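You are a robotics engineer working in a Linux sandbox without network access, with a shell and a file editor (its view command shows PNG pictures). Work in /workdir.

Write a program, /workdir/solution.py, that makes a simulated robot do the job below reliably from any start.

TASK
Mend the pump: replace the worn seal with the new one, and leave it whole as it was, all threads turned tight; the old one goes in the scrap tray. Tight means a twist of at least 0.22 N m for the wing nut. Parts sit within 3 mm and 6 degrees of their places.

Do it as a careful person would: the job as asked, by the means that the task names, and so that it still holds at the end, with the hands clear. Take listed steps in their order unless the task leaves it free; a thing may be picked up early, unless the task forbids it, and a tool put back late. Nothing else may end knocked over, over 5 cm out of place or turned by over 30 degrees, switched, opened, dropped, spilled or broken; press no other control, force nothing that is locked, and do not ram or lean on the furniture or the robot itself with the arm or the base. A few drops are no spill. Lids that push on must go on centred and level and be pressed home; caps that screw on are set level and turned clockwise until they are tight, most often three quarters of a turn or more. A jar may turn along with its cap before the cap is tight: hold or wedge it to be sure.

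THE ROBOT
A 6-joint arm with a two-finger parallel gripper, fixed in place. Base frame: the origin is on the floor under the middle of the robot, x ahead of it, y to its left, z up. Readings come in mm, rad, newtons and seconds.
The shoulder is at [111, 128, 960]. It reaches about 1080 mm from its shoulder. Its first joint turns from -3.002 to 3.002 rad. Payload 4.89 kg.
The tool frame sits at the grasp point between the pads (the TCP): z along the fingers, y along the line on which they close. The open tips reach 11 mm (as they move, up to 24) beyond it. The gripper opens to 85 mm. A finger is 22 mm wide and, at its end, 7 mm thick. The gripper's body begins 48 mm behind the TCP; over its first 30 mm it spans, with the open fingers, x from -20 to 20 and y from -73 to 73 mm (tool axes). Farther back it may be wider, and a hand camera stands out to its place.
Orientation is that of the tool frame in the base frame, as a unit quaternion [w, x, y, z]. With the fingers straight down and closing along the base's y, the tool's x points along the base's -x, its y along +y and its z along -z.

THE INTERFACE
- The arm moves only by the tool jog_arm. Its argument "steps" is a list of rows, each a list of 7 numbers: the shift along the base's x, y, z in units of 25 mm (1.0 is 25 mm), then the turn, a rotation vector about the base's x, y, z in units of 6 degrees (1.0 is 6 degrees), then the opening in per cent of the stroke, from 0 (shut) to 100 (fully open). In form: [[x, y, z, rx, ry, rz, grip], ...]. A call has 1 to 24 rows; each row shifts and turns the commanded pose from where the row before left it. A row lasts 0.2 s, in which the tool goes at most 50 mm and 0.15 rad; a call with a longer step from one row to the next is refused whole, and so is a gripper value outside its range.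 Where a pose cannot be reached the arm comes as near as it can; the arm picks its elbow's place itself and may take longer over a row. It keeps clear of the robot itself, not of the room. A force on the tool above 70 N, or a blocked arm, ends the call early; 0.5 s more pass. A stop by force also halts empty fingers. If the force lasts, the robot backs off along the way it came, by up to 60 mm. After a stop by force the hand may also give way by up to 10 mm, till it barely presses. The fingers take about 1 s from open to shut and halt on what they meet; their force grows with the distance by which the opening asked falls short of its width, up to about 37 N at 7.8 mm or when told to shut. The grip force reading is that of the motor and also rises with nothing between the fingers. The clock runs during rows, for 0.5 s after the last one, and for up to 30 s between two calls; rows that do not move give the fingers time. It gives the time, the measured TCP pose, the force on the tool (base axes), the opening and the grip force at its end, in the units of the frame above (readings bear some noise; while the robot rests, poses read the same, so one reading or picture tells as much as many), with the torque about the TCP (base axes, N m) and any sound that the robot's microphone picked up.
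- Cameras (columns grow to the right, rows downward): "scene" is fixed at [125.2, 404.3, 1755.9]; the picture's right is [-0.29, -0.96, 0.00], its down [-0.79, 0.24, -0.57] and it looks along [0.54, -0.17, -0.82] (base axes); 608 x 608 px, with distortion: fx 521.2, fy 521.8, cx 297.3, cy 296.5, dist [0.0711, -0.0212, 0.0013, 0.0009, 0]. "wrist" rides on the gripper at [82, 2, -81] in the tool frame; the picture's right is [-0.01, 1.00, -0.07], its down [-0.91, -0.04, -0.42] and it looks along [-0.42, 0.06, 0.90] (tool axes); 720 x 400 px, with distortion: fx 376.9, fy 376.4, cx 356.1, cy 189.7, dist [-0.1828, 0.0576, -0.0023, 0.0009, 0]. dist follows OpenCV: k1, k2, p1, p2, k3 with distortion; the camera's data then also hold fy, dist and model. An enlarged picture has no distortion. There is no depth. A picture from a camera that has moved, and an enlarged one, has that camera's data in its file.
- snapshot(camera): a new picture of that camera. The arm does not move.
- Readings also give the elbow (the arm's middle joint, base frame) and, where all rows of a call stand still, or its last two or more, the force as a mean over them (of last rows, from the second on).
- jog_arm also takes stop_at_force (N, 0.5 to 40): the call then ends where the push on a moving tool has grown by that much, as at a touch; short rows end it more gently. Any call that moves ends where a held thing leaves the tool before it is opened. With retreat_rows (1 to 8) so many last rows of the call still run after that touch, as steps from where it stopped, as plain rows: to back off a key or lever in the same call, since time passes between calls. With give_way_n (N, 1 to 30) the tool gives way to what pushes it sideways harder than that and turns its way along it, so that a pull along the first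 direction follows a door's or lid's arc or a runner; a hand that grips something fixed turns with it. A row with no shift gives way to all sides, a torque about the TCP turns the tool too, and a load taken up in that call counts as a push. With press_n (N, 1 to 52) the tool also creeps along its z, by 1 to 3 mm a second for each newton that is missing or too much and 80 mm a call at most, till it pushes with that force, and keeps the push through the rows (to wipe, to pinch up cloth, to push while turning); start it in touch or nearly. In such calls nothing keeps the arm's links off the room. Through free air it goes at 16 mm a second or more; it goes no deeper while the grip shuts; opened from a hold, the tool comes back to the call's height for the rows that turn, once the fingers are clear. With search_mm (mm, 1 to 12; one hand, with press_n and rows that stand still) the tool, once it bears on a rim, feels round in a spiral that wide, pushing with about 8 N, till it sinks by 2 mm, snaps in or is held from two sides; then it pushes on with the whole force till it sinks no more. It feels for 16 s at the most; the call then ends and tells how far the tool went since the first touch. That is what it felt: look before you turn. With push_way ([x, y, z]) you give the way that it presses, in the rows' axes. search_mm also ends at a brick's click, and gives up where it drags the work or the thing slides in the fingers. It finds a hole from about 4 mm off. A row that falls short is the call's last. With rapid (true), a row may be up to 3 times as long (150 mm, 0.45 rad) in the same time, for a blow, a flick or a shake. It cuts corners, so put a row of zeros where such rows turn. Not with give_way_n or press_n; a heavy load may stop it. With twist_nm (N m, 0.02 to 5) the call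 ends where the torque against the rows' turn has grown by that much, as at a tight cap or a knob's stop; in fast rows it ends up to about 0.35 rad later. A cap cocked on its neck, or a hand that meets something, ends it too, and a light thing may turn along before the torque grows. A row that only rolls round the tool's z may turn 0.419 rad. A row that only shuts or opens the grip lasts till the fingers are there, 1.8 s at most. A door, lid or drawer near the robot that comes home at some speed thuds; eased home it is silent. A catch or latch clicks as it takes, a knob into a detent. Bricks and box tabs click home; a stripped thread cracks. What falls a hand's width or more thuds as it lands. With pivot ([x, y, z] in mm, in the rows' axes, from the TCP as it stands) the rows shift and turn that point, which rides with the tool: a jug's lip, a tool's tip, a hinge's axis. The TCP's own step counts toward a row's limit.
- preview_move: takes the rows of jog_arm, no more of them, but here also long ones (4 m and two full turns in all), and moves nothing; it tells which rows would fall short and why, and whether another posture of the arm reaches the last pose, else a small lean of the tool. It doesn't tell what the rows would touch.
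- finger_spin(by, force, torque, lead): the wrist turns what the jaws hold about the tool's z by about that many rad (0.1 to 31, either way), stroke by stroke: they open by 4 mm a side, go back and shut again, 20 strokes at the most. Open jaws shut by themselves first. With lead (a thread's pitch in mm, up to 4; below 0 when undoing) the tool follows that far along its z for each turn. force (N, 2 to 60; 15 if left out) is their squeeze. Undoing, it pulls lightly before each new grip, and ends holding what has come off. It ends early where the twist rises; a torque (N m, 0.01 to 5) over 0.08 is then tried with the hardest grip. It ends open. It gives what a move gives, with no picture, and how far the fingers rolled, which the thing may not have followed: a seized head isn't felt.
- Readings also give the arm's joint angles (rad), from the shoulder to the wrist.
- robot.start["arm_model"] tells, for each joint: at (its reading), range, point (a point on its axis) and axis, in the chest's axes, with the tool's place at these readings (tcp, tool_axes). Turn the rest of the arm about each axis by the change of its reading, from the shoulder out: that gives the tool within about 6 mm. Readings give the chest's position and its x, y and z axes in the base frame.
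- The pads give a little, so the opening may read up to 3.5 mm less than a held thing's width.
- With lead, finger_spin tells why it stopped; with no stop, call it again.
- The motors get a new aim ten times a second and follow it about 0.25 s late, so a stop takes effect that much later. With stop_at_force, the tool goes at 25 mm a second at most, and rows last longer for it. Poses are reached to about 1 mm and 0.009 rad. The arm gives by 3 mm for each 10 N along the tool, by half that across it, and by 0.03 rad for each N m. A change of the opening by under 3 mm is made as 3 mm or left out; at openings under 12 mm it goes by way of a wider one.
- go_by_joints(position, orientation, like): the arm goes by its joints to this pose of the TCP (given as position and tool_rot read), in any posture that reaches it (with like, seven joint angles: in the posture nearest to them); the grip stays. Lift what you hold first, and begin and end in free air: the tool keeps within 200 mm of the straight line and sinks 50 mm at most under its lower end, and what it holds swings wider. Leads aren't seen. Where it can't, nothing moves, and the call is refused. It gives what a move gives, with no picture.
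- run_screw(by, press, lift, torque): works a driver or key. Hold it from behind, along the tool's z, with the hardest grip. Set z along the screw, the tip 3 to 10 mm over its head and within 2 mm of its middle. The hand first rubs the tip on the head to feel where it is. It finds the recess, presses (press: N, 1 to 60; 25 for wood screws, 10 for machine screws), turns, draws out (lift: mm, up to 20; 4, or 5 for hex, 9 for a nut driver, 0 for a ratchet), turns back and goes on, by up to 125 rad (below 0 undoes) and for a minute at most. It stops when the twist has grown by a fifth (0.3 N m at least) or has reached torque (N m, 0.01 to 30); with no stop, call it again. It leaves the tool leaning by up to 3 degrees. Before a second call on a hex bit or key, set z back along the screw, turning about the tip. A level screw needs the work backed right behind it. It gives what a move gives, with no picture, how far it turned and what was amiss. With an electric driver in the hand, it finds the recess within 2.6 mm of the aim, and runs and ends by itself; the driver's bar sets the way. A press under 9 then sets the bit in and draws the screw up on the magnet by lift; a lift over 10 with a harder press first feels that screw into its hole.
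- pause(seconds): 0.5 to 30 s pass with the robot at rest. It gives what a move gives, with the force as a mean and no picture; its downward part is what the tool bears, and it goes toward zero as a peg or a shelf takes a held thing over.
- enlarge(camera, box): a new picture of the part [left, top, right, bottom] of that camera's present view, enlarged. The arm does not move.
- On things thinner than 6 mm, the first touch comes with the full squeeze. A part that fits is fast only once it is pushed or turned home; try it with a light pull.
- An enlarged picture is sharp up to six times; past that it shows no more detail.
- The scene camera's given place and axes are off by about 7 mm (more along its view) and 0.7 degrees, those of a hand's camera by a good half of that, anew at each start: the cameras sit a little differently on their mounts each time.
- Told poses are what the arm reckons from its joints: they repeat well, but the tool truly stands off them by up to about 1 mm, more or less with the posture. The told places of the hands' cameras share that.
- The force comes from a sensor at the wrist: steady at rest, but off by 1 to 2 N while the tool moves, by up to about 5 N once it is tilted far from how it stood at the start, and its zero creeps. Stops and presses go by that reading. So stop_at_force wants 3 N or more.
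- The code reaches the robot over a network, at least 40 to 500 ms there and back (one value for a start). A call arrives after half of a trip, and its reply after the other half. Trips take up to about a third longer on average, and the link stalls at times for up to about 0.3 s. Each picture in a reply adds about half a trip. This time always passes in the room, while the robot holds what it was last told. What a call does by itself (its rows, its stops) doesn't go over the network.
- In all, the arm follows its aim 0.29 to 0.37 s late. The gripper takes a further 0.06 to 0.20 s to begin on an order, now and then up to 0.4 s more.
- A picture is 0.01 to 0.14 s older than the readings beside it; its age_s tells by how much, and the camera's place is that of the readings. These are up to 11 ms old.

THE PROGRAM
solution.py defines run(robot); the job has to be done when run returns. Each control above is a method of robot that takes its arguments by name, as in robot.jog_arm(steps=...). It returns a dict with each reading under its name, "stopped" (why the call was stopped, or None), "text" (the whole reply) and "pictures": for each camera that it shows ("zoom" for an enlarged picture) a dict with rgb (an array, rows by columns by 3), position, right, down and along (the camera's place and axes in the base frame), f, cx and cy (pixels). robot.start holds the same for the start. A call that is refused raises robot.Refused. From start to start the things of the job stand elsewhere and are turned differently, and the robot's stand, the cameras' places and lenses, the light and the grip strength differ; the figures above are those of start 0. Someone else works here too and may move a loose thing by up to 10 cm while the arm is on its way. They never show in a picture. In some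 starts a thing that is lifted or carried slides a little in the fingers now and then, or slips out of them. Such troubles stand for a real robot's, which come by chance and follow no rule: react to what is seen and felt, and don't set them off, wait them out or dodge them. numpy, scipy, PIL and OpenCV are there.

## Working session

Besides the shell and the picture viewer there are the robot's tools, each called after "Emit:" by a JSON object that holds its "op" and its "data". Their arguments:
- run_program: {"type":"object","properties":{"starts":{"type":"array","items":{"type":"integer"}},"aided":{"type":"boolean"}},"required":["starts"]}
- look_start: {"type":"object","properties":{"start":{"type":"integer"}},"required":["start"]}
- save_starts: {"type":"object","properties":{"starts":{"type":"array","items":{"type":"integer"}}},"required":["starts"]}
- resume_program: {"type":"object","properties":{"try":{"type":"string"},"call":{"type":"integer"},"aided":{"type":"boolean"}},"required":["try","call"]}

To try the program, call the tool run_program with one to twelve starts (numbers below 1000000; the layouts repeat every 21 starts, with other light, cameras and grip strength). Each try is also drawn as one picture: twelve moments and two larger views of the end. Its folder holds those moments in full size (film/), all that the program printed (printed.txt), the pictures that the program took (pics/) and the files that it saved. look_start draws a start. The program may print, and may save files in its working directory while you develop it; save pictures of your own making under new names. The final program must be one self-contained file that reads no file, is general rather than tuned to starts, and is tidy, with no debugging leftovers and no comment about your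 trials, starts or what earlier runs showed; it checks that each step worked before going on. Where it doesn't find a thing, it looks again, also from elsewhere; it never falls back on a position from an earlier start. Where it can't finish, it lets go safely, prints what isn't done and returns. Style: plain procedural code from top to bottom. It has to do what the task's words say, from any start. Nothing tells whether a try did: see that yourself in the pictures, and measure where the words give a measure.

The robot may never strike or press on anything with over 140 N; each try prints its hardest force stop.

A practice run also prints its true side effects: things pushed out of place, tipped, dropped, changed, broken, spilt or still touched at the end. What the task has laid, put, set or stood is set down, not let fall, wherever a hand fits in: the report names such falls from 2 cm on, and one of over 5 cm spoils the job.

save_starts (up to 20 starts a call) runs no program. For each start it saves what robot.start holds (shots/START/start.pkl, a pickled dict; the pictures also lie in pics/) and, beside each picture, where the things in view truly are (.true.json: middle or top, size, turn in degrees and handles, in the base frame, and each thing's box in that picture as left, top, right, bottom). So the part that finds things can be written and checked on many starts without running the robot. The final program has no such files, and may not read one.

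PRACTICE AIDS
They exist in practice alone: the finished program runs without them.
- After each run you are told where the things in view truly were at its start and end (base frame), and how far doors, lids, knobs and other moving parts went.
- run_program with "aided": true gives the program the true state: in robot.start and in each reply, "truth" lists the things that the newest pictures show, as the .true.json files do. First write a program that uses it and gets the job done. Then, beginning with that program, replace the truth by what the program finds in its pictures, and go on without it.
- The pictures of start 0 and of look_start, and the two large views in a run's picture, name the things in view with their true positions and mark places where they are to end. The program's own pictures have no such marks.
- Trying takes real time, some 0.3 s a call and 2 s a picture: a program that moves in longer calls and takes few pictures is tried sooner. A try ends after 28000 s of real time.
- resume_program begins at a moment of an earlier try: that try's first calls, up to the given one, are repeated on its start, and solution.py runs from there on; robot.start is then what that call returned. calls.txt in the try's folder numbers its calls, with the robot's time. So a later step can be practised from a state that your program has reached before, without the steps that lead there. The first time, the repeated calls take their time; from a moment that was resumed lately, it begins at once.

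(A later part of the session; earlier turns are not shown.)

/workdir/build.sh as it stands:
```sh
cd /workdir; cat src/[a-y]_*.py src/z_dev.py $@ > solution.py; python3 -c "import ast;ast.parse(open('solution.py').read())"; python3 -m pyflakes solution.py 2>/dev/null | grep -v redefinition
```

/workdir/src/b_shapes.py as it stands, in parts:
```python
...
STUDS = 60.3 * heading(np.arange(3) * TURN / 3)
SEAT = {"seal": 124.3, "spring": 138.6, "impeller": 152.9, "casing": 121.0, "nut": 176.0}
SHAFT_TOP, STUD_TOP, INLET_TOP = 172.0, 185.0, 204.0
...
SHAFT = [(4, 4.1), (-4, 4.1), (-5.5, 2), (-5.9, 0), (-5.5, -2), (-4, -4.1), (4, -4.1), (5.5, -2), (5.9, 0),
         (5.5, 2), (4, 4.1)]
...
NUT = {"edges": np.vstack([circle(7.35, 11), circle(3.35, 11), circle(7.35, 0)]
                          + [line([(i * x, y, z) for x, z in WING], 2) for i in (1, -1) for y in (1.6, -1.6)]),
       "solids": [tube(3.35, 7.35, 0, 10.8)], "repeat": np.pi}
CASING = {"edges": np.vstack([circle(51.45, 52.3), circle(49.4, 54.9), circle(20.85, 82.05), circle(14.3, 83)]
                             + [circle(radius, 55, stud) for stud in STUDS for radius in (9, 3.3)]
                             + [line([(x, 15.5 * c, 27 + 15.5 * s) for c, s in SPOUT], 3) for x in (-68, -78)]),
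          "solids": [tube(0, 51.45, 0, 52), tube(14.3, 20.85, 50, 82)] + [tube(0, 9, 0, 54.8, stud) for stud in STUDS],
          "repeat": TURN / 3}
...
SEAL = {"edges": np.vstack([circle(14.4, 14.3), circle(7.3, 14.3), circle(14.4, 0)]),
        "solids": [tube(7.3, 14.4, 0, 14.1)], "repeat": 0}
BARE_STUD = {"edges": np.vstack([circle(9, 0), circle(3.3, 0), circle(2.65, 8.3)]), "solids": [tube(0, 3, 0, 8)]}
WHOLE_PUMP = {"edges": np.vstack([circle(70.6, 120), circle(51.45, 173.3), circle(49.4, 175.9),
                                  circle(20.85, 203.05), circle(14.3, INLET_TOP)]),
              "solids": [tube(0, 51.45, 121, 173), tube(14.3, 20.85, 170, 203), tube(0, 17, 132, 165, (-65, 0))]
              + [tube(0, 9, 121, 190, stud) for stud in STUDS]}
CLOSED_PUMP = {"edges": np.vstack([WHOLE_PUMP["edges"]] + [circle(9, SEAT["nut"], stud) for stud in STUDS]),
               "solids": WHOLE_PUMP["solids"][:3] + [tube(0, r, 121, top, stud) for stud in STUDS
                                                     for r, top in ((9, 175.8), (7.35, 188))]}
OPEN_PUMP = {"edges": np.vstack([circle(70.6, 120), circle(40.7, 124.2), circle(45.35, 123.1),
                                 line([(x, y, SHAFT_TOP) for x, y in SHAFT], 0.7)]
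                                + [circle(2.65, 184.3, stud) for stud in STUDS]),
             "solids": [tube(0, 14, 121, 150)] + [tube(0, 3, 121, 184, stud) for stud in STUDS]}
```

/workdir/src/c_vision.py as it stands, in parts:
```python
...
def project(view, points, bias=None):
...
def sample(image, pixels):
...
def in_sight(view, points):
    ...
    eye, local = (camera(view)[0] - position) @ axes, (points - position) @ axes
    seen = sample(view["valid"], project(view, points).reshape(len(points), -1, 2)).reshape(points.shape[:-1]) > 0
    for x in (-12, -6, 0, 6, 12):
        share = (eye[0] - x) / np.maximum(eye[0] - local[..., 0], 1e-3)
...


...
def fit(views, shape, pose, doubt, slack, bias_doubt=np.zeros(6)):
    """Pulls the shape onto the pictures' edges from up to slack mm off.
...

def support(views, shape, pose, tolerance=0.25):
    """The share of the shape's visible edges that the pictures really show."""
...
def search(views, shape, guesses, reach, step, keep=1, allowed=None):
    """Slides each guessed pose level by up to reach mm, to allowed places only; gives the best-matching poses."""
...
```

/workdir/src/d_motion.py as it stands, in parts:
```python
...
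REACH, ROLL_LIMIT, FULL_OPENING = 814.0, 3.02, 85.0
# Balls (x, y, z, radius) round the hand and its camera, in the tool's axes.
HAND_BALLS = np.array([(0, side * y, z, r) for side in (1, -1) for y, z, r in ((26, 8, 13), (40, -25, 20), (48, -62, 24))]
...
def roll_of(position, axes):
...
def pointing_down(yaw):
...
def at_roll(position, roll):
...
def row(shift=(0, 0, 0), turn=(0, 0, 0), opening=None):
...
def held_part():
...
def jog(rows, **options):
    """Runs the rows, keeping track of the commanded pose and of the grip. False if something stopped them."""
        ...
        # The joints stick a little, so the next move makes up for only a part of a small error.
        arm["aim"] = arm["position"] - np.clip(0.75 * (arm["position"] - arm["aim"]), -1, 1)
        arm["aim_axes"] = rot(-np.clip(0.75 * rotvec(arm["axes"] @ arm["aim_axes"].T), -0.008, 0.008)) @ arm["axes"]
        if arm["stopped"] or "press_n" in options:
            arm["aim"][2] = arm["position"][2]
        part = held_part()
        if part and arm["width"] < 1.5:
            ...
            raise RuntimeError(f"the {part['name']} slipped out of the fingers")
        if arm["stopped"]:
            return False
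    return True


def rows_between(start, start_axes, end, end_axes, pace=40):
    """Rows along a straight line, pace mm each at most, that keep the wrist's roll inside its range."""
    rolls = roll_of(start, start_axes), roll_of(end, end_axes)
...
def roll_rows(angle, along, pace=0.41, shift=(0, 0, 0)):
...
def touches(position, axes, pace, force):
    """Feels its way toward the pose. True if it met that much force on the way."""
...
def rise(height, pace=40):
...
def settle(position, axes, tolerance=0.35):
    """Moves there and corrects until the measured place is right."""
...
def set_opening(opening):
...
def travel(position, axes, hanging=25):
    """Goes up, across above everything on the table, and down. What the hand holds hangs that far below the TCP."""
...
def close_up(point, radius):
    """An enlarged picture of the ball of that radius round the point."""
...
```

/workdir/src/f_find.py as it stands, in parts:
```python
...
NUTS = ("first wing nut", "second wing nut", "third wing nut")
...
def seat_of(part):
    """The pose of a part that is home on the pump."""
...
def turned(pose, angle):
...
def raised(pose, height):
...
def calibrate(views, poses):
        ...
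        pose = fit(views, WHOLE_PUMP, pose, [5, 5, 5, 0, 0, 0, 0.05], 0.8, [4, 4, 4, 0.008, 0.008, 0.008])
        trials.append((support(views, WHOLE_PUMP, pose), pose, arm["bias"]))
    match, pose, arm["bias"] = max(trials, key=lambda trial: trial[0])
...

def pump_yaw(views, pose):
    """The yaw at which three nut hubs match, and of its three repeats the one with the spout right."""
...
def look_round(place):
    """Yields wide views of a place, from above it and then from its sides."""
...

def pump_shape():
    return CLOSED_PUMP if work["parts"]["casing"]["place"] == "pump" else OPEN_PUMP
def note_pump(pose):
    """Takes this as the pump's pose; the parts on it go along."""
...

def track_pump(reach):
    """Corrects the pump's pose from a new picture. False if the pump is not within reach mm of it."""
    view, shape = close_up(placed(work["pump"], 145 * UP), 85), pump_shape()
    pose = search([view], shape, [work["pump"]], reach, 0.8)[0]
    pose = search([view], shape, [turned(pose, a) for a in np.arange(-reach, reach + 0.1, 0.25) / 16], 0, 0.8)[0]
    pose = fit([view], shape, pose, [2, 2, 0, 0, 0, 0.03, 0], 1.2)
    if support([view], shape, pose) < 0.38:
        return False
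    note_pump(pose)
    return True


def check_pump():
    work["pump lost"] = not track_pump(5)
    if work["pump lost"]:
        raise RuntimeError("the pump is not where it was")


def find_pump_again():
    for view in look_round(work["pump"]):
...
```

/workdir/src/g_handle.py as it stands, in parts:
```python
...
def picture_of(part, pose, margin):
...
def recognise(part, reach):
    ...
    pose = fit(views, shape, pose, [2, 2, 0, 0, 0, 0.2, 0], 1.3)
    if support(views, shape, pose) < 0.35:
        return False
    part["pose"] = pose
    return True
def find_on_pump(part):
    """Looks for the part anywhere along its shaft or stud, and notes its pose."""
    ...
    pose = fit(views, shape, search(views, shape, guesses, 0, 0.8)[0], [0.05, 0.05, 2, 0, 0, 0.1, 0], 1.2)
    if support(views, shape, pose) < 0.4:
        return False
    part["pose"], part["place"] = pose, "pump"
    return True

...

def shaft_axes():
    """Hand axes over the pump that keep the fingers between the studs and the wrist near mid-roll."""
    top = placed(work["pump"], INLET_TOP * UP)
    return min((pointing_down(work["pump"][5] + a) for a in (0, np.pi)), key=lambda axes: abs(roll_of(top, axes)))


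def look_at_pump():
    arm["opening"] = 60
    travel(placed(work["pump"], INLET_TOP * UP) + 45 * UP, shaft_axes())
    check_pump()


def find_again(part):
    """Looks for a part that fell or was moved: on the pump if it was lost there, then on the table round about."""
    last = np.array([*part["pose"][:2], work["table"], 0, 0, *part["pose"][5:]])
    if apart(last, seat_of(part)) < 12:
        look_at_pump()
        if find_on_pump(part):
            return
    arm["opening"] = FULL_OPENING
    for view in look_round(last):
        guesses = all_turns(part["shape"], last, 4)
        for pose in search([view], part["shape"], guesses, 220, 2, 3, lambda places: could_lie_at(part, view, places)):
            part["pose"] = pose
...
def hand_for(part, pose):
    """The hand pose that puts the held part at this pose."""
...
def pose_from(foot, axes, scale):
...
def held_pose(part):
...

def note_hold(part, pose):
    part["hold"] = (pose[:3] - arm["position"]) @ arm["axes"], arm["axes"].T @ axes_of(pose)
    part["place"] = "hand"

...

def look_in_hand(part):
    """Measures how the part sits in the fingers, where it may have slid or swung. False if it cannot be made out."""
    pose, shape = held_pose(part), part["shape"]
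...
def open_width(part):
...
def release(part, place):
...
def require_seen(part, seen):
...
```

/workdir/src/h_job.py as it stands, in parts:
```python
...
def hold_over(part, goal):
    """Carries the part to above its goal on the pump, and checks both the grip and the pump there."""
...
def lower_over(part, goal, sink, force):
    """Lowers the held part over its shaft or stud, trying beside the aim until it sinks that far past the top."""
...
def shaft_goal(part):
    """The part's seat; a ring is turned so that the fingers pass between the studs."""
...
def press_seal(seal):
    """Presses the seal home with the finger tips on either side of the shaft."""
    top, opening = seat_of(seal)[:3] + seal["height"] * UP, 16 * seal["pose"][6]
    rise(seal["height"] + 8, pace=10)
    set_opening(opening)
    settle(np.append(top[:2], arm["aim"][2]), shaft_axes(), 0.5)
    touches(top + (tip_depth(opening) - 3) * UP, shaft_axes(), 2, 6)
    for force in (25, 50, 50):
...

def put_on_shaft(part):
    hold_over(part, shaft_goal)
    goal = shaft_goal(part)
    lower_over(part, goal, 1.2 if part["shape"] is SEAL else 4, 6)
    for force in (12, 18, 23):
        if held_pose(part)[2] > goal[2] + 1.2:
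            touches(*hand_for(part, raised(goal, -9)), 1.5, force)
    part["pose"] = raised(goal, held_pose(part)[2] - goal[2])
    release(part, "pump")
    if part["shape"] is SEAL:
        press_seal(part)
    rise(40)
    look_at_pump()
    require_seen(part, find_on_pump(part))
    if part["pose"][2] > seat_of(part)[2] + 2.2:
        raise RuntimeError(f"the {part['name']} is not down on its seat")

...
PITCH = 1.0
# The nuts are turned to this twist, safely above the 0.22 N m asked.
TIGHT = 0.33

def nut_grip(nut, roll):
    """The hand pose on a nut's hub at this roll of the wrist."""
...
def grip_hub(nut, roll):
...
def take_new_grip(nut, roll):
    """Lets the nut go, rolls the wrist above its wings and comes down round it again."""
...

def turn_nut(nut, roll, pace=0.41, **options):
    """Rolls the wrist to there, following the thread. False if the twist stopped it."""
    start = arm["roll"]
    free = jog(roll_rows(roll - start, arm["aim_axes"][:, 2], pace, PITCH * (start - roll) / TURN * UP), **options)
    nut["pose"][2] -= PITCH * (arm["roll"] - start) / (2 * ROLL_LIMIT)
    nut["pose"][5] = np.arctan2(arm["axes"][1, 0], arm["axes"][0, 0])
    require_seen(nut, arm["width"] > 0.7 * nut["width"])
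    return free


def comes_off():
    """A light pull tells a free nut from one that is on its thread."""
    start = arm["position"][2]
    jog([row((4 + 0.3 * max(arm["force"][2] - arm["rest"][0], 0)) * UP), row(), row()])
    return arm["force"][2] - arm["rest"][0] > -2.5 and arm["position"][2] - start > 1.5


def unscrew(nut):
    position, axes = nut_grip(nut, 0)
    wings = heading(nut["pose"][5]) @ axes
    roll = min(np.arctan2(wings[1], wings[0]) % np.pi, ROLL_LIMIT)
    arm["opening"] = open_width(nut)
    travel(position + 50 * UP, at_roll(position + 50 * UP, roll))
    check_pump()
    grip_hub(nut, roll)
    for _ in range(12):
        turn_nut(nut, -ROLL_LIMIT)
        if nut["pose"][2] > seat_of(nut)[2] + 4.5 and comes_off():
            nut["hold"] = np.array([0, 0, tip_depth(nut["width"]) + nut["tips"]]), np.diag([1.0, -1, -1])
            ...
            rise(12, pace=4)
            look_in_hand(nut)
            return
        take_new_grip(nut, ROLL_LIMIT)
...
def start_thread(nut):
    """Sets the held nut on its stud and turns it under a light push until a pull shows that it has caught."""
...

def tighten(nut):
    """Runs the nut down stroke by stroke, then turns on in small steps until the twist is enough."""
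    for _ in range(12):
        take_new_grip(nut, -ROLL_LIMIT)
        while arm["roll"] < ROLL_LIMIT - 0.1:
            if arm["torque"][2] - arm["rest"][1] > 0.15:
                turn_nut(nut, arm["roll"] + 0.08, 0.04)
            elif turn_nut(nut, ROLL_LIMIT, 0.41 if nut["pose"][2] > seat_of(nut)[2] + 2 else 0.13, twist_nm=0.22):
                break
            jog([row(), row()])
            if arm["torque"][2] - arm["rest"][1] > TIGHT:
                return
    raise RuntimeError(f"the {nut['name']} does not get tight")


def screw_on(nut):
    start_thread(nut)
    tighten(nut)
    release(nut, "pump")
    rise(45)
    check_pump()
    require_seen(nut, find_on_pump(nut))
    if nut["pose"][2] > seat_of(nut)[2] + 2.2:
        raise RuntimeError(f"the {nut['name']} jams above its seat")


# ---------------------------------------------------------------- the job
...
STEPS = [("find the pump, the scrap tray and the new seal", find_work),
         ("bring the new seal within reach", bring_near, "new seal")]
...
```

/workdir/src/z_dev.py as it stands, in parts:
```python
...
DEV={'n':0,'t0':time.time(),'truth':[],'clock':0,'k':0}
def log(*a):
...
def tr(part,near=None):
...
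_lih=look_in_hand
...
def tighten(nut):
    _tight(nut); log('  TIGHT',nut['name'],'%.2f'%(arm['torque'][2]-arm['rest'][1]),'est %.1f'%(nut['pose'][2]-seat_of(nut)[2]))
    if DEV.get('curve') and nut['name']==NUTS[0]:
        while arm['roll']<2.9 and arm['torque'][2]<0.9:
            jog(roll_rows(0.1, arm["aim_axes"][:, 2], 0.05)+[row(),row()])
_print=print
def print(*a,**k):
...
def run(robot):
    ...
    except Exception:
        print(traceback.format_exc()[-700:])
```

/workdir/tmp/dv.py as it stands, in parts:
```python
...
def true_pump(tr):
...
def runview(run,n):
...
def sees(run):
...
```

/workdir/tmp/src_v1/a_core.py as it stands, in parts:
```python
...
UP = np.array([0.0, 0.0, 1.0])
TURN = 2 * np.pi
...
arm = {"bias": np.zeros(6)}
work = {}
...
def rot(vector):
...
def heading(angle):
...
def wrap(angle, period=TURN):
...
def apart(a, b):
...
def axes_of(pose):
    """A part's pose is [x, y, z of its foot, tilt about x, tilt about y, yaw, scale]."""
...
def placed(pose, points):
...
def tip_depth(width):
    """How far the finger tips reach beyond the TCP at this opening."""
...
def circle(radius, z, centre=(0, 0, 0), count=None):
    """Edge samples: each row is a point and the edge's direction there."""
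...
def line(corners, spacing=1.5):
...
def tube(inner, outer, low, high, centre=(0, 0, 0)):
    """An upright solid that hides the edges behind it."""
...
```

```bash
cd /workdir && cat > tmp/ed.py <<'E'
def sub(f,a,b,n=1):
    f='/workdir/src/'+f; s=open(f).read(); assert s.count(a)>=1,(f,a); open(f,'w').write(s.replace(a,b) if n==0 else s.replace(a,b,n))
def fn(f,name,new):
    import re
    f='/workdir/src/'+f; s=open(f).read(); a=s.index('\ndef '+name+'(')+1
    m=re.search(r'\n\n\n',s[a:]); b=a+m.start() if m else len(s.rstrip('\n'))
    s=s[:a]+new.strip('\n')+s[b:] if new.strip() else s[:a]+s[b:].lstrip('\n')
    open(f,'w').write(s)
E
python3 - <<'E'
exec(open('/workdir/tmp/ed.py').read())
sub('b_shapes.py','''circle(9, 0), circle(3.3, 0), circle(2.65, 8.3)]), "solids": [tube(0, 3, 0, 8)]}''','''circle(9.9, 0), circle(3.9, 0), circle(2.1, 9)]), "solids": [tube(0, 3.2, 0, 8.5)]}''')
s=open('/workdir/src/b_shapes.py').read(); a=s.index('CLOSED_PUMP'); b=s.index('OPEN_PUMP'); open('/workdir/src/b_shapes.py','w').write(s[:a]+s[b:])
sub('b_shapes.py','for radius in (9, 3.3)]','for radius in (9.9, 3.9)]')
sub('b_shapes.py','tube(0, 9, 0, 54.8, stud)','tube(3.9, 9.9, 0, 54.8, stud)')
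sub('c_vision.py','''    seen = sample(view["valid"], project(view, points).reshape(len(points), -1, 2)).reshape(points.shape[:-1]) > 0
''','''    pixels = np.clip(np.round(project(view, points)), -1, view["valid"].shape[::-1]).astype(int) + 1
    seen = np.pad(view["valid"], 1)[pixels[..., 1], pixels[..., 0]] > 0
''')
sub('c_vision.py','def support(views, shape, pose, tolerance=0.25):','def support(views, shape, pose, tolerance=0.5):')
sub('z_dev.py','tolerance=0.25','tolerance=0.5')
sub('f_find.py','trials.append((support(views, WHOLE_PUMP, pose),','trials.append((support(views, WHOLE_PUMP, pose, 0.25),')
sub('d_motion.py','''        arm["aim"] = arm["position"] - np.clip(0.75 * (arm["position"] - arm["aim"]), -1, 1)
''','''        error = arm["position"] - arm["aim"]
        arm["aim"] = arm["position"] - np.clip(0.75 * error, -1, 1)
''')
sub('d_motion.py','''        if arm["stopped"] or "press_n" in options:
            arm["aim"][2] = arm["position"][2]
''','''        if arm["stopped"]:
            arm["aim"][2] = arm["position"][2]
        elif "press_n" in options:
            arm["aim"][2] = arm["position"][2] - GIVE * options["press_n"]
        elif error[2] > 1.5:
            arm["aim"][2] = arm["position"][2] - min(error[2], 15)
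''')
sub('d_motion.py','''# Balls (x''','''# The arm gives by this many mm for each newton along the tool.
GIVE = 0.3
# Balls (x''')
fn('f_find.py','pump_yaw','''
def stud_marks(nut_heights):
    """What shows of the three studs above the casing: a nut's hub at its height, or (for None) the bare stud."""
    edges = [BARE_STUD["edges"] if height is None else np.vstack([circle(r, 11 + height) for r in (7.35, 3.35)])
             for height in nut_heights]
    return {"edges": np.vstack([rows + [*(stud + SEAT["nut"] * UP), 0, 0, 0] for rows, stud in zip(edges, STUDS)]),
            "solids": WHOLE_PUMP["solids"][:2]}


def best_yaw(views, marks, pose):
    """The pump's pose, turned by up to a sixth of a turn so that these marks match."""
    pose = search(views, marks, [turned(pose, a) for a in np.arange(-TURN / 6, TURN / 6, 0.015)], 0, 1.0)[0]
    pose[5] = fit(views, marks, pose, [0.3, 0.3, 1, 0, 0, 0.05, 0], 1.2)[5]
    return pose


def pump_yaw(views, pose):
    """The yaw at which three nut hubs match, and of its three repeats the one with the spout right."""
    pose = best_yaw(views, stud_marks([1, 1, 1]), pose)
    spout = np.array([[(x, y, 155) for x in (-58, -64, -70, -76) for y in (-8, 0, 8)]])
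    choices = [turned(pose, i * TURN / 3) for i in range(3)]
    colour = [np.mean([np.ptp(sample(view["tone"], project(view, placed(choice, spout))), axis=2) for view in views])
              for choice in choices]
    return choices[int(np.argmin(colour))]
''')
fn('f_find.py','pump_shape','')
fn('f_find.py','track_pump','''
def track_pump(reach):
    """Corrects the pump's pose from a new picture. False if the pump is not within reach mm of it."""
    views, closed = [close_up(placed(work["pump"], 155 * UP), 85)], work["parts"]["casing"]["place"] == "pump"
    shape = WHOLE_PUMP if closed else OPEN_PUMP
    pose = fit(views, shape, search(views, shape, [work["pump"]], reach, 0.8)[0], [2, 2, 0, 0, 0, 0, 0], 1.2)
    if support(views, shape, pose) < 0.38:
        return False
    if not held_part():
        nuts = [work["parts"][name] for name in NUTS]
        heights = [nut["pose"][2] - seat_of(nut)[2] if nut["place"] == "pump" else None for nut in nuts]
        marks = stud_marks(heights) if closed else PIN_TOPS
        seen = best_yaw(views, marks, pose)
        if support(views, marks, seen) > max(support(views, marks, pose) - 0.05, 0.4):
            pose = seen
    note_pump(pose)
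    return True
''')
fn('f_find.py','find_pump_again','''
def shaft_axes():
    """Hand axes over the pump that keep the fingers between the studs and the wrist near mid-roll."""
    top = placed(work["pump"], INLET_TOP * UP)
    return min((pointing_down(work["pump"][5] + a) for a in (0, np.pi)), key=lambda axes: abs(roll_of(top, axes)))


def look_at_pump():
    arm["opening"] = 70
    travel(placed(work["pump"], INLET_TOP * UP) + 85 * UP, shaft_axes())
    check_pump()


def find_pump_again():
    for view in look_round(work["pump"]):
        before, shape = work["pump"], WHOLE_PUMP if work["parts"]["casing"]["place"] == "pump" else OPEN_PUMP
        note_pump(search([view], shape, [before], 130, 2)[0])
        if track_pump(8):
            look_at_pump()
            return
        note_pump(before)
    raise RuntimeError("the pump was not found again")
''')
sub('b_shapes.py','''OPEN_PUMP = {"edges": np.vstack([circle(70.6, 120), circle(40.7, 124.2), circle(45.35, 123.1),
                                 line([(x, y, SHAFT_TOP) for x, y in SHAFT], 0.7)]
                                + [circle(2.65, 184.3, stud) for stud in STUDS]),''','''PIN_TOPS = {"edges": np.vstack([line([(x, y, SHAFT_TOP) for x, y in SHAFT], 1.2)]
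                               + [circle(2.1, STUD_TOP, stud) for stud in STUDS]), "solids": []}
OPEN_PUMP = {"edges": np.vstack([circle(70.6, 120), circle(40.7, 124.2), circle(45.35, 123.1), PIN_TOPS["edges"]]),''')
fn('g_handle.py','shaft_axes',''); fn('g_handle.py','look_at_pump','')
sub('g_handle.py','''    if support(views, shape, pose) < 0.4:
        return False
    part["pose"], part["place"] = pose, "pump"
''','''    if support(views, shape, pose, 0.7) < 0.45:
        return False
    part["pose"], part["place"] = pose if shape is NUT or pose[2] > seat[2] + 3 else seat, "pump"
''')
fn('g_handle.py','look_in_hand','''
def slid_pose(part, views, shape):
    """The best match for a held part that may have slid and swung in the fingers."""
    pose = held_pose(part)
    pads = pose[:3] + (part["tips"] + 5) * axes_of(pose)[:, 2]
    swings = [rot(angle * arm["axes"][:, 1]) for angle in np.arange(-4, 5) * 0.07]
    guesses = [pose_from(pads + swing @ (pose[:3] - pads) - drop * UP, swing @ axes_of(pose), pose[6])
               for swing in swings for drop in (0, 3, 6)]
    return fit(views, shape, search(views, shape, guesses, 6, 0.6)[0], [1, 1, 2, 0.05, 0.05, 0.1, 0], 1.2)


def look_in_hand(part, just_gripped=False):
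    """Measures how the part sits in the fingers. False if it cannot be made out."""
    pose, shape = held_pose(part), part["shape"]
    views = [picture_of(part, pose, 9)]
    if shape is SEAL:
        squash = min((arm["width"] + 0.5) / part["width"], 1)
        shape = dict(shape, edges=shape["edges"] * [1, squash, 1, 1, squash, 1])
    guesses = [turned(pose, yaw) for yaw in (np.arange(-5, 6) * 0.09 if shape is NUT else [0])]
    pose = fit(views, shape, search(views, shape, guesses, 1.5, 0.3)[0], [0.3, 0.3, 0.05, 0.01, 0.01, 0.1, 0], 0.8)
    match = support(views, shape, pose)
    if just_gripped:
        part["match"] = match
    elif match < 0.7 * part["match"]:
        slid = slid_pose(part, views, shape)
        match, pose = max((match, pose), (support(views, shape, slid), slid), key=lambda trial: trial[0])
    if match > 0.35:
        note_hold(part, pose)
    return match > 0.35
''')
sub('g_handle.py','''    note_hold(part, pose)
    look_in_hand(part)
''','''    note_hold(part, pose)
    look_in_hand(part, just_gripped=True)
''')
sub('h_job.py','''            look_in_hand(nut)
''','''            look_in_hand(nut, just_gripped=True)
''')
sub('z_dev.py','''def look_in_hand(part):
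    r=_lih(part);''','''def look_in_hand(part,**k):
    r=_lih(part,**k);''')
sub('h_job.py','4 + 0.3 * max','4 + GIVE * max')
sub('h_job.py','''    rise(seal["height"] + 8, pace=10)
    set_opening(opening)
    settle(np.append(top[:2], arm["aim"][2]), shaft_axes(), 0.5)
''','''    settle(np.append(top[:2], seal["pose"][2] + seal["height"] + tip_depth(opening) + 8), shaft_axes(), 0.5)
    set_opening(opening)
''')
fn('h_job.py','put_on_shaft','''
def put_on_shaft(part):
    hold_over(part, shaft_goal)
    goal = shaft_goal(part)
    lower_over(part, goal, 1.2 if part["shape"] is SEAL else 4, 6)
    if held_pose(part)[2] > goal[2] + 1.5:
        touches(*hand_for(part, raised(goal, -7)), 2.4, 21)
    release(part, "pump")
    require_seen(part, find_on_pump(part))
    if part["shape"] is SEAL:
        press_seal(part)
    elif part["pose"][2] > goal[2] + 3:
        raise RuntimeError(f"the {part['name']} is not down on its seat")
    rise(40)
    look_at_pump()
''')
sub('h_job.py','''def unscrew(nut):
''','''def unscrew(nut):
    look_at_pump()
''')
sub('h_job.py','''    travel(position + 50 * UP, at_roll(position + 50 * UP, roll))
    check_pump()
''','''    travel(position + 35 * UP, at_roll(position + 35 * UP, roll))
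    require_seen(nut, find_on_pump(nut))
''')
E
cat > tmp/t_track.py <<'E'
exec(open('/workdir/tmp/dv.py').read())
import re
for s in (0,1,2,4,5,6):
    run=f'019_start{s}'; L=open(f'/workdir/runs/{run}/log.txt').read(); S=sees(run); out=[]; lo={}
    for m in re.finditer(r'SEE track_pump\S* (\w+) \[(\d+)\]',L):
        n=int(m[2]); v=runview(run,n); x=[x for x in S if x[0]==n][0]; pose=x[3].copy(); t=true_pump(v['truth'])
        if v['hand'][2]<59 and m[1]!='CLOSED_PUMP': continue
        pose[5]=t[5]+0.1; closed=m[1]=='CLOSED_PUMP'; sh=WHOLE_PUMP if closed else OPEN_PUMP
        pose=fit([v],sh,search([v],sh,[pose],5,.8)[0],[2,2,0,0,0,0,0],1.2)
        hs=[]
        for st in STUDS:
            c=[q for q in v['truth'] if q['name']=='wing nut' and apart(np.array(q['centre']),placed(t,st))<5]; hs.append(c[0]['foot_top_z'][0]-pose[2]-176*pose[6] if c else None)
        mk=stud_marks(hs) if closed else PIN_TOPS; p2=best_yaw([v],mk,pose)
        out.append('%s%d %.1f (%.2f %.2f/%.2f)'%(m[1][0],n,np.degrees(wrap(p2[5]-t[5])),support([v],sh,pose),support([v],mk,p2),support([v],mk,pose)))
    print(s,' '.join(out))
    for m in re.finditer(r'SEE (recognise|find_on_pump)\S* (\w+) \[(\d+)\]',L):
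        n=int(m[3]); v=runview(run,n); x=[x for x in S if x[0]==n][0]; sh=globals()[m[2]]
        lo.setdefault(m[1][0]+m[2][:3],[]).append(round(support([v],sh,x[3],0.5 if m[1][0]=='r' else 0.7),2))
    print('   ',{k:float(min(v)) for k,v in lo.items()})
v=runview('019_start5',367); p=[x for x in sees('019_start5') if x[0]==367][0][3]
p=fit([v],BARE_STUD,search([v],BARE_STUD,[p],2,.4)[0],[1,1,0,0,0,0,0],.7); print(p,support([v],BARE_STUD,p,.25))
E
python3 tmp/t_track.py
```

```text
0 C33 -0.9 (0.86 0.84/0.28) C71 -0.5 (0.87 0.89/0.30) C109 0.4 (0.76 0.80/0.18) C148 -0.9 (0.85 0.81/0.28) O168 -0.8 (0.55 0.75/0.37) O190 -0.7 (0.78 0.78/0.36) O210 -0.8 (0.81 0.84/0.44) O269 -0.7 (0.79 0.86/0.41) O293 -0.7 (0.79 0.83/0.38)
    {'fCAS': 0.74, 'rCAS': 0.62, 'fIMP': 0.97, 'rIMP': 0.9, 'fSPR': 0.89, 'rSPR': 0.8, 'fSEA': 0.86, 'rSEA': 0.82}
1 C33 0.0 (0.80 0.93/0.28) C62 0.1 (0.87 0.84/0.26) C101 -0.6 (0.78 0.82/0.28) C131 -0.5 (0.84 0.72/0.29) O151 -0.3 (0.58 0.65/0.42) O171 -0.5 (0.79 0.77/0.38) O191 -0.4 (0.79 0.72/0.48) O256 -0.5 (0.79 0.73/0.43) O282 -0.4 (0.79 0.75/0.41) O309 -0.4 (0.62 0.69/0.35)
    {'fCAS': 0.75, 'rCAS': 0.5, 'fIMP': 0.98, 'rIMP': 0.79, 'fSPR': 0.89, 'rSPR': 0.82, 'fSEA': 0.86, 'rSEA': 0.83}
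2 C33 1.1 (0.50 0.64/0.25) C71 0.8 (0.86 0.60/0.28) C105 0.6 (0.76 0.87/0.21) C140 0.3 (0.79 0.80/0.28) O160 0.6 (0.59 0.69/0.56) O180 0.6 (0.74 0.73/0.51) O202 0.6 (0.74 0.79/0.52) O259 0.6 (0.76 0.80/0.52) O285 0.6 (0.77 0.77/0.46) O288 0.5 (0.75 0.75/0.52)
    {'fCAS': 0.73, 'rCAS': 0.68, 'fIMP': 0.98, 'rIMP': 0.94, 'fSPR': 0.85, 'rSPR': 0.82, 'fSEA': 0.87, 'rSEA': 0.85}
4 C52 -0.1 (0.86 0.80/0.32) C61 2.4 (0.24 0.27/0.23) C64 0.5 (0.83 0.74/0.33)
    {'rSEA': 0.94}
5 C33 -0.1 (0.83 0.89/0.43) C72 0.1 (0.78 0.82/0.23) C116 -0.3 (0.85 0.82/0.25) C156 0.1 (0.83 0.71/0.26) O176 0.2 (0.58 0.80/0.42) O196 0.1 (0.77 0.77/0.32) O216 0.2 (0.81 0.81/0.51) O274 0.3 (0.78 0.81/0.38) O300 0.2 (0.77 0.78/0.37) O325 0.3 (0.59 0.77/0.41) C350 -0.3 (0.85 0.72/0.21) C366 -0.6 (0.80 0.74/0.35) C616 -0.4 (0.83 0.79/0.23) C619 -0.4 (0.81 0.84/0.20)
    {'fCAS': 0.77, 'rCAS': 0.69, 'fIMP': 0.94, 'rIMP': 0.91, 'fSPR': 0.83, 'rSPR': 0.89, 'fSEA': 0.9, 'rSEA': 0.87, 'rNUT': 0.86}
6 C33 -0.5 (0.83 0.89/0.24) C72 0.4 (0.82 0.74/0.22) C115 -0.3 (0.85 0.85/0.24) C159 -0.6 (0.85 0.76/0.29) O179 -0.6 (0.58 0.85/0.42) O201 -1.1 (0.78 0.81/0.46) O221 -1.0 (0.73 0.70/0.33) O276 -1.1 (0.77 0.72/0.41) O301 -1.1 (0.74 0.79/0.37)
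    {'fCAS': 0.8, 'rCAS': 0.66, 'fIMP': 0.97, 'rIMP': 0.16, 'fSPR': 0.9, 'rSPR': 0.89, 'fSEA': 0.87, 'rSEA': 0.89}
[868.66 174.13 917.16   0.     0.     0.38   1.  ] 0.9571428571428572
```

```bash
cd /workdir && python3 - <<'E'
exec(open('/workdir/tmp/ed.py').read())
sub('g_handle.py','''    if support(views, shape, pose) < 0.35:
        return False
    part["pose"] = pose''','''    if support(views, shape, pose) < 0.4:
        return False
    part["pose"] = pose''')
fn('h_job.py','turn_nut','''
def turn_nut(nut, roll, pace=0.41, **options):
    """Rolls the wrist to there, following the thread. False if the twist stopped it."""
    start = arm["roll"]
    free = jog(roll_rows(roll - start, arm["aim_axes"][:, 2], pace, PITCH * (start - roll) / TURN * UP), **options)
    nut["pose"][2] -= PITCH * (arm["roll"] - start) / (2 * ROLL_LIMIT)
    nut["pose"][5] = np.arctan2(arm["axes"][1, 0], arm["axes"][0, 0])
    require_seen(nut, arm["width"] > 0.7 * nut["width"])
    return free


def stroke(nut, roll, **options):
    """Turns the nut as far as that roll. The first half turn swings the hand round the stud and so shows its axis."""
    if abs(roll - arm["roll"]) > np.pi:
        start = arm["position"]
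        if not turn_nut(nut, arm["roll"] + np.copysign(np.pi, roll), **options):
            return False
        nut["pose"][:2] += ((start + arm["position"]) / 2 - nut_grip(nut, 0)[0])[:2]
    return turn_nut(nut, roll, **options)
''')
sub('h_job.py','''        turn_nut(nut, -ROLL_LIMIT)
''','''        stroke(nut, -ROLL_LIMIT)
''')
E
cat > tmp/x_torque.py <<'E'

def torque_test(name,push):
    nut=work['parts'][name]
    look_at_pump()
    position, axes = nut_grip(nut, 0); wings = heading(nut["pose"][5]) @ axes
    roll = min(np.arctan2(wings[1], wings[0]) % np.pi, ROLL_LIMIT); arm["opening"] = open_width(nut)
    travel(position + 35 * UP, at_roll(position + 35 * UP, roll)); find_on_pump(nut); grip_hub(nut, roll)
    stroke(nut,-ROLL_LIMIT)
    def state(): 
        picture_of(nut,nut['pose'],7); return (tr(nut)[1],tr(nut)[3],[t['yaw'] for t in DEV['truth'] if 'motor' in t['name']])
    hi=0
    for st in range(5):
        take_new_grip(nut,-ROLL_LIMIT); out=[]; log('CURVE',name,state())
        if push: jog([row(-push*GIVE*UP)])
        while arm['roll']<2.9 and hi<14:
            t=arm['torque'][2]-arm['rest'][1]; step=0.4 if t<0.09 else 0.1
            turn_nut(nut,min(arm['roll']+step,ROLL_LIMIT),0.1); t=arm['torque'][2]-arm['rest'][1]
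            out.append('%.1f:%d'%(arm['roll'],round(100*t))); hi+= t>0.2
            if t>0.2 and hi%2: out.append(str(state())+'w%.1f'%arm['width'])
        log('CURVE',' '.join(out),'Fz',arm['force'][2])
        if hi>=14: break
    release(nut,'pump'); rise(45); log('CURVE end',state())
STEPS[1:]=[('t1',torque_test,NUTS[1],0),('t2',torque_test,NUTS[2],15)]
E
sh build.sh tmp/x_torque.py
```

```text
(no output)
```

Emit:
{"op": "run_program", "data": {"starts": [0,4], "aided": true}}

```text
start 0: the program ran to its end; ended at 244 s after 154 calls; force stops 0; side effects: none; picture: runs/020_start0/film.png
truly, at the start (base frame, mm): pool pump motor middle [609.0, 415.0, 838.0], turned -69.0 degrees; new seal middle [874.0, 371.0, 752.0], turned 120.0 degrees; brass impeller middle [605.0, 414.0, 911.0], turned -69.0 degrees; pump casing middle [600.0, 412.0, 910.0], turned -69.0 degrees; wing nut middle [664.0, 436.0, 935.0], turned -69.0 degrees; wing nut middle [557.0, 454.0, 936.0], turned 61.0 degrees; wing nut middle [595.0, 352.0, 935.0], turned -69.0 degrees; tray top [722.0, 578.0, 746.0], turned -50.0 degrees
truly, at the end (base frame, mm): pool pump motor middle [610.0, 412.0, 838.0], turned -76.0 degrees; new seal middle [874.0, 371.0, 752.0], turned 120.0 degrees; brass impeller middle [607.0, 411.0, 911.0], turned -76.0 degrees; pump casing middle [601.0, 410.0, 910.0], turned -76.0 degrees; wing nut middle [667.0, 426.0, 935.0], turned -76.0 degrees; wing nut middle [563.0, 456.0, 935.0], turned -150.0 degrees; wing nut middle [589.0, 351.0, 935.0], turned -127.0 degrees; tray top [722.0, 578.0, 746.0], turned -50.0 degrees; scrap tray middle [722.0, 578.0, 754.0], turned -50.0 degrees; seal card middle [863.0, 353.0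, 743.0], turned -6.0 degrees
The pump is mended.

start 4: the program ran to its end; ended at 269 s after 184 calls; force stops 0; side effects: none; picture: runs/020_start4/film.png
truly, at the start (base frame, mm): pool pump motor middle [805.0, 427.0, 824.0], turned -72.0 degrees; new seal middle [1007.0, 195.0, 750.0], turned -42.0 degrees; pump casing middle [797.0, 424.0, 886.0], turned -72.0 degrees; wing nut middle [852.0, 442.0, 907.0], turned -72.0 degrees; wing nut middle [762.0, 462.0, 908.0], turned -35.0 degrees; wing nut middle [790.0, 373.0, 908.0], turned -41.0 degrees; tray top [658.0, 577.0, 746.0], turned -44.0 degrees
truly, at the end (base frame, mm): pool pump motor middle [820.0, 375.0, 824.0], turned -143.0 degrees; new seal middle [1007.0, 195.0, 750.0], turned -42.0 degrees; brass impeller middle [818.0, 377.0, 887.0], turned -143.0 degrees; pump casing middle [815.0, 381.0, 886.0], turned -144.0 degrees; wing nut middle [850.0, 334.0, 907.0], turned -143.0 degrees; wing nut middle [839.0, 426.0, 907.0], turned -168.0 degrees; wing nut middle [765.0, 371.0, 907.0], turned -175.0 degrees; tray top [658.0, 577.0, 746.0], turned -44.0 degrees; scrap tray middle [658.0, 577.0, 754.0], turned -44.0 degrees; seal card middle [1004.0, 207.0, 743.0], turned -49.0 degrees; pump leaflet middle [1148.0, 442.0, 875.0], turned -42.0 degrees
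While trying to t2: the pump is not where it was.
The pump is mended.
```

```bash
cd /workdir && for s in 0 4; do echo == $s; grep -E "CURVE|ONPUMP|heard" runs/020_start$s/log.txt | sed -E 's/ +/ /g; s/\.0\b([],])/\1/g; s/, /,/g'; done
```

```text
== 0
 37 72 ONPUMP second wing nut True [ 0.14 -0.08 2.03] ([557,454,936],61,0,925.0)
 45 87 CURVE second wing nut (24,926,[-69])
 60 116 CURVE -2.6:4 -2.2:5 -1.8:4 -1.4:4 -1.0:-2 -0.6:4 -0.2:6 0.2:4 0.6:5 1.0:3 1.4:3 1.8:-1 2.2:4 2.6:2 3.0:3 Fz -1.4
 64 124 CURVE second wing nut (44,925,[-69])
 91 155 CURVE -2.6:4 -2.2:4 -1.8:3 -1.4:2 -1.0:13 -0.9:18 -0.8:25 (-78,924,[-69])w14.0 -0.7:34 -0.6:42 (-89,924,[-69])w14.0 -0.5:51 -0.4:54 (-99,924,[-69])w14.3 -0.3:68 -0.2:70 (-110,924,[-69])w14.3 -0.1:86 -0.0:93 (-120,924,[-69])w14.8 0.1:96 0.1:109 (-130,924,[-70])w15.1 0.2:121 0.3:130 (-141,924,[-70])w15.7 0.4:130 Fz 0.9
 94 158 CURVE end (-145,924,[-71])
 100 166 ONPUMP third wing nut True [0.1 0.03 1.02] ([593,352,935],-71,0,924.0)
 108 180 CURVE third wing nut (172,925,[-71])
 142 226 CURVE -2.6:5 -2.2:5 -1.8:5 -1.4:4 -1.0:5 -0.6:5 -0.2:3 0.2:3 0.6:5 1.0:12 1.1:15 1.2:21 (-66,924,[-71])w14.0 1.3:24 1.4:28 (-75,924,[-71])w14.3 1.5:26 1.6:19 1.7:14 1.8:10 1.9:4 2.3:41 (-84,924,[-71])w14.0 2.4:39 2.5:59 (-94,924,[-71])w14.3 2.6:69 2.7:75 (-105,924,[-71])w14.8 2.7:79 2.9:84 (-115,924,[-71])w15.1 2.9:98 Fz 4.2
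 146 234 CURVE third wing nut (-125,924,[-76])
 150 239 CURVE -2.9:69 (-126,924,[-76])w20.7 -2.8:69 Fz 8.7
 153 242 CURVE end (-127,924,[-76])
== 4
 37 65 ONPUMP second wing nut True [0.07 0.12 1.67] ([762,462,908],-35,0,899.0)
 45 77 CURVE second wing nut (-163,899,[-72])
 60 103 CURVE -2.6:6 -2.2:5 -1.8:4 -1.4:6 -1.0:5 -0.6:5 -0.2:4 0.2:6 0.6:5 1.0:5 1.4:3 1.8:5 2.2:6 2.6:6 3.0:6 Fz -1.8
 64 111 CURVE second wing nut (-147,898,[-72])
 97 150 CURVE -2.6:4 -2.2:2 -1.8:2 -1.4:4 -1.0:3 -0.6:5 -0.2:5 0.2:5 0.6:1 1.0:7 1.4:14 1.5:17 1.6:21 (-46,898,[-72])w12.0 1.7:24 1.8:25 (-56,898,[-72])w12.0 1.9:34 2.0:44 (-67,898,[-72])w12.0 2.1:49 2.2:53 (-77,898,[-73])w12.3 2.3:62 2.4:63 (-88,898,[-73])w12.7 2.5:70 2.6:66 (-99,898,[-77])w12.7 2.7:49 2.8:56 (-111,898,[-87])w12.7 2.9:49 Fz -1.9
 100 154 CURVE end (-117,898,[-92])
 114 170 ONPUMP third wing nut True [0.08 0.05 1.37] ([761,367,908],-61,0,899.0)
 122 183 CURVE third wing nut (-169,899,[-92])
 138 209 CURVE -2.6:7 -2.2:5 -1.8:6 -1.4:6 -1.0:6 -0.6:7 -0.2:6 0.2:6 0.6:7 1.0:5 1.4:5 1.8:5 2.2:6 2.6:6 3.0:6 Fz 5.9
 142 217 CURVE third wing nut (-150,898,[-92])
 173 253 CURVE -2.6:4 -2.2:4 -1.8:5 -1.4:6 -1.0:5 -0.6:4 -0.2:5 0.2:4 0.6:3 1.0:3 1.4:4 1.8:17 1.9:25 (-69,898,[-92])w12.0 2.0:29 2.1:39 (-79,898,[-92])w12.0 2.2:33 2.3:47 (-90,898,[-92])w12.3 2.4:51 2.5:63 (-100,898,[-92])w12.3 2.6:63 2.7:71 (-111,898,[-92])w12.7 2.8:75 2.9:70 (-122,898,[-96])w12.7 3.0:71 Fz 4.3
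 177 261 CURVE third wing nut (-153,898,[-125])
 181 265 CURVE -2.6:48 (-169,898,[-138])w12.3 -2.5:47 Fz 8.4
 184 269 CURVE end (-175,898,[-143])
```

```bash
cd /workdir && python3 - <<'E'
exec(open('/workdir/tmp/ed.py').read())
fn('h_job.py','tighten','''
def tighten(nut):
    """Runs the nut down stroke by stroke; near its seat it goes step by step until the twist is enough."""
    for _ in range(12):
        take_new_grip(nut, -ROLL_LIMIT)
        if nut["pose"][2] > seat_of(nut)[2] + 1.9 * PITCH:
            stroke(nut, ROLL_LIMIT, twist_nm=0.3)
        roll, twist = arm["roll"], 0
        while roll < ROLL_LIMIT - 0.05:
            roll = min(roll + (0.38 if twist < 0.1 else 0.1), ROLL_LIMIT)
            turn_nut(nut, roll, 0.13)
            twist = arm["torque"][2] - arm["rest"][1]
            if twist > TIGHT:
                return
    raise RuntimeError(f"the {nut['name']} does not get tight")
''')
sub('h_job.py','TIGHT = 0.33','TIGHT = 0.36')
fn('h_job.py','screw_on','''
def screw_on(nut):
    start_thread(nut)
    tighten(nut)
    release(nut, "pump")
    require_seen(nut, find_on_pump(nut))
    if nut["pose"][2] > seat_of(nut)[2] + 2.5:
        raise RuntimeError(f"the {nut['name']} jams above its seat")
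    rise(45)
    look_at_pump()
''')
s=open('/workdir/src/z_dev.py').read(); a=s.index("    if DEV.get('curve')"); b=s.index('_print=print'); s=s[:a]+s[b:]
s=s.replace("print(traceback.format_exc()[-700:])","log(traceback.format_exc()); print(traceback.format_exc()[-150:])"); open('/workdir/src/z_dev.py','w').write(s)
E
sh build.sh
```

```text
(no output)
```

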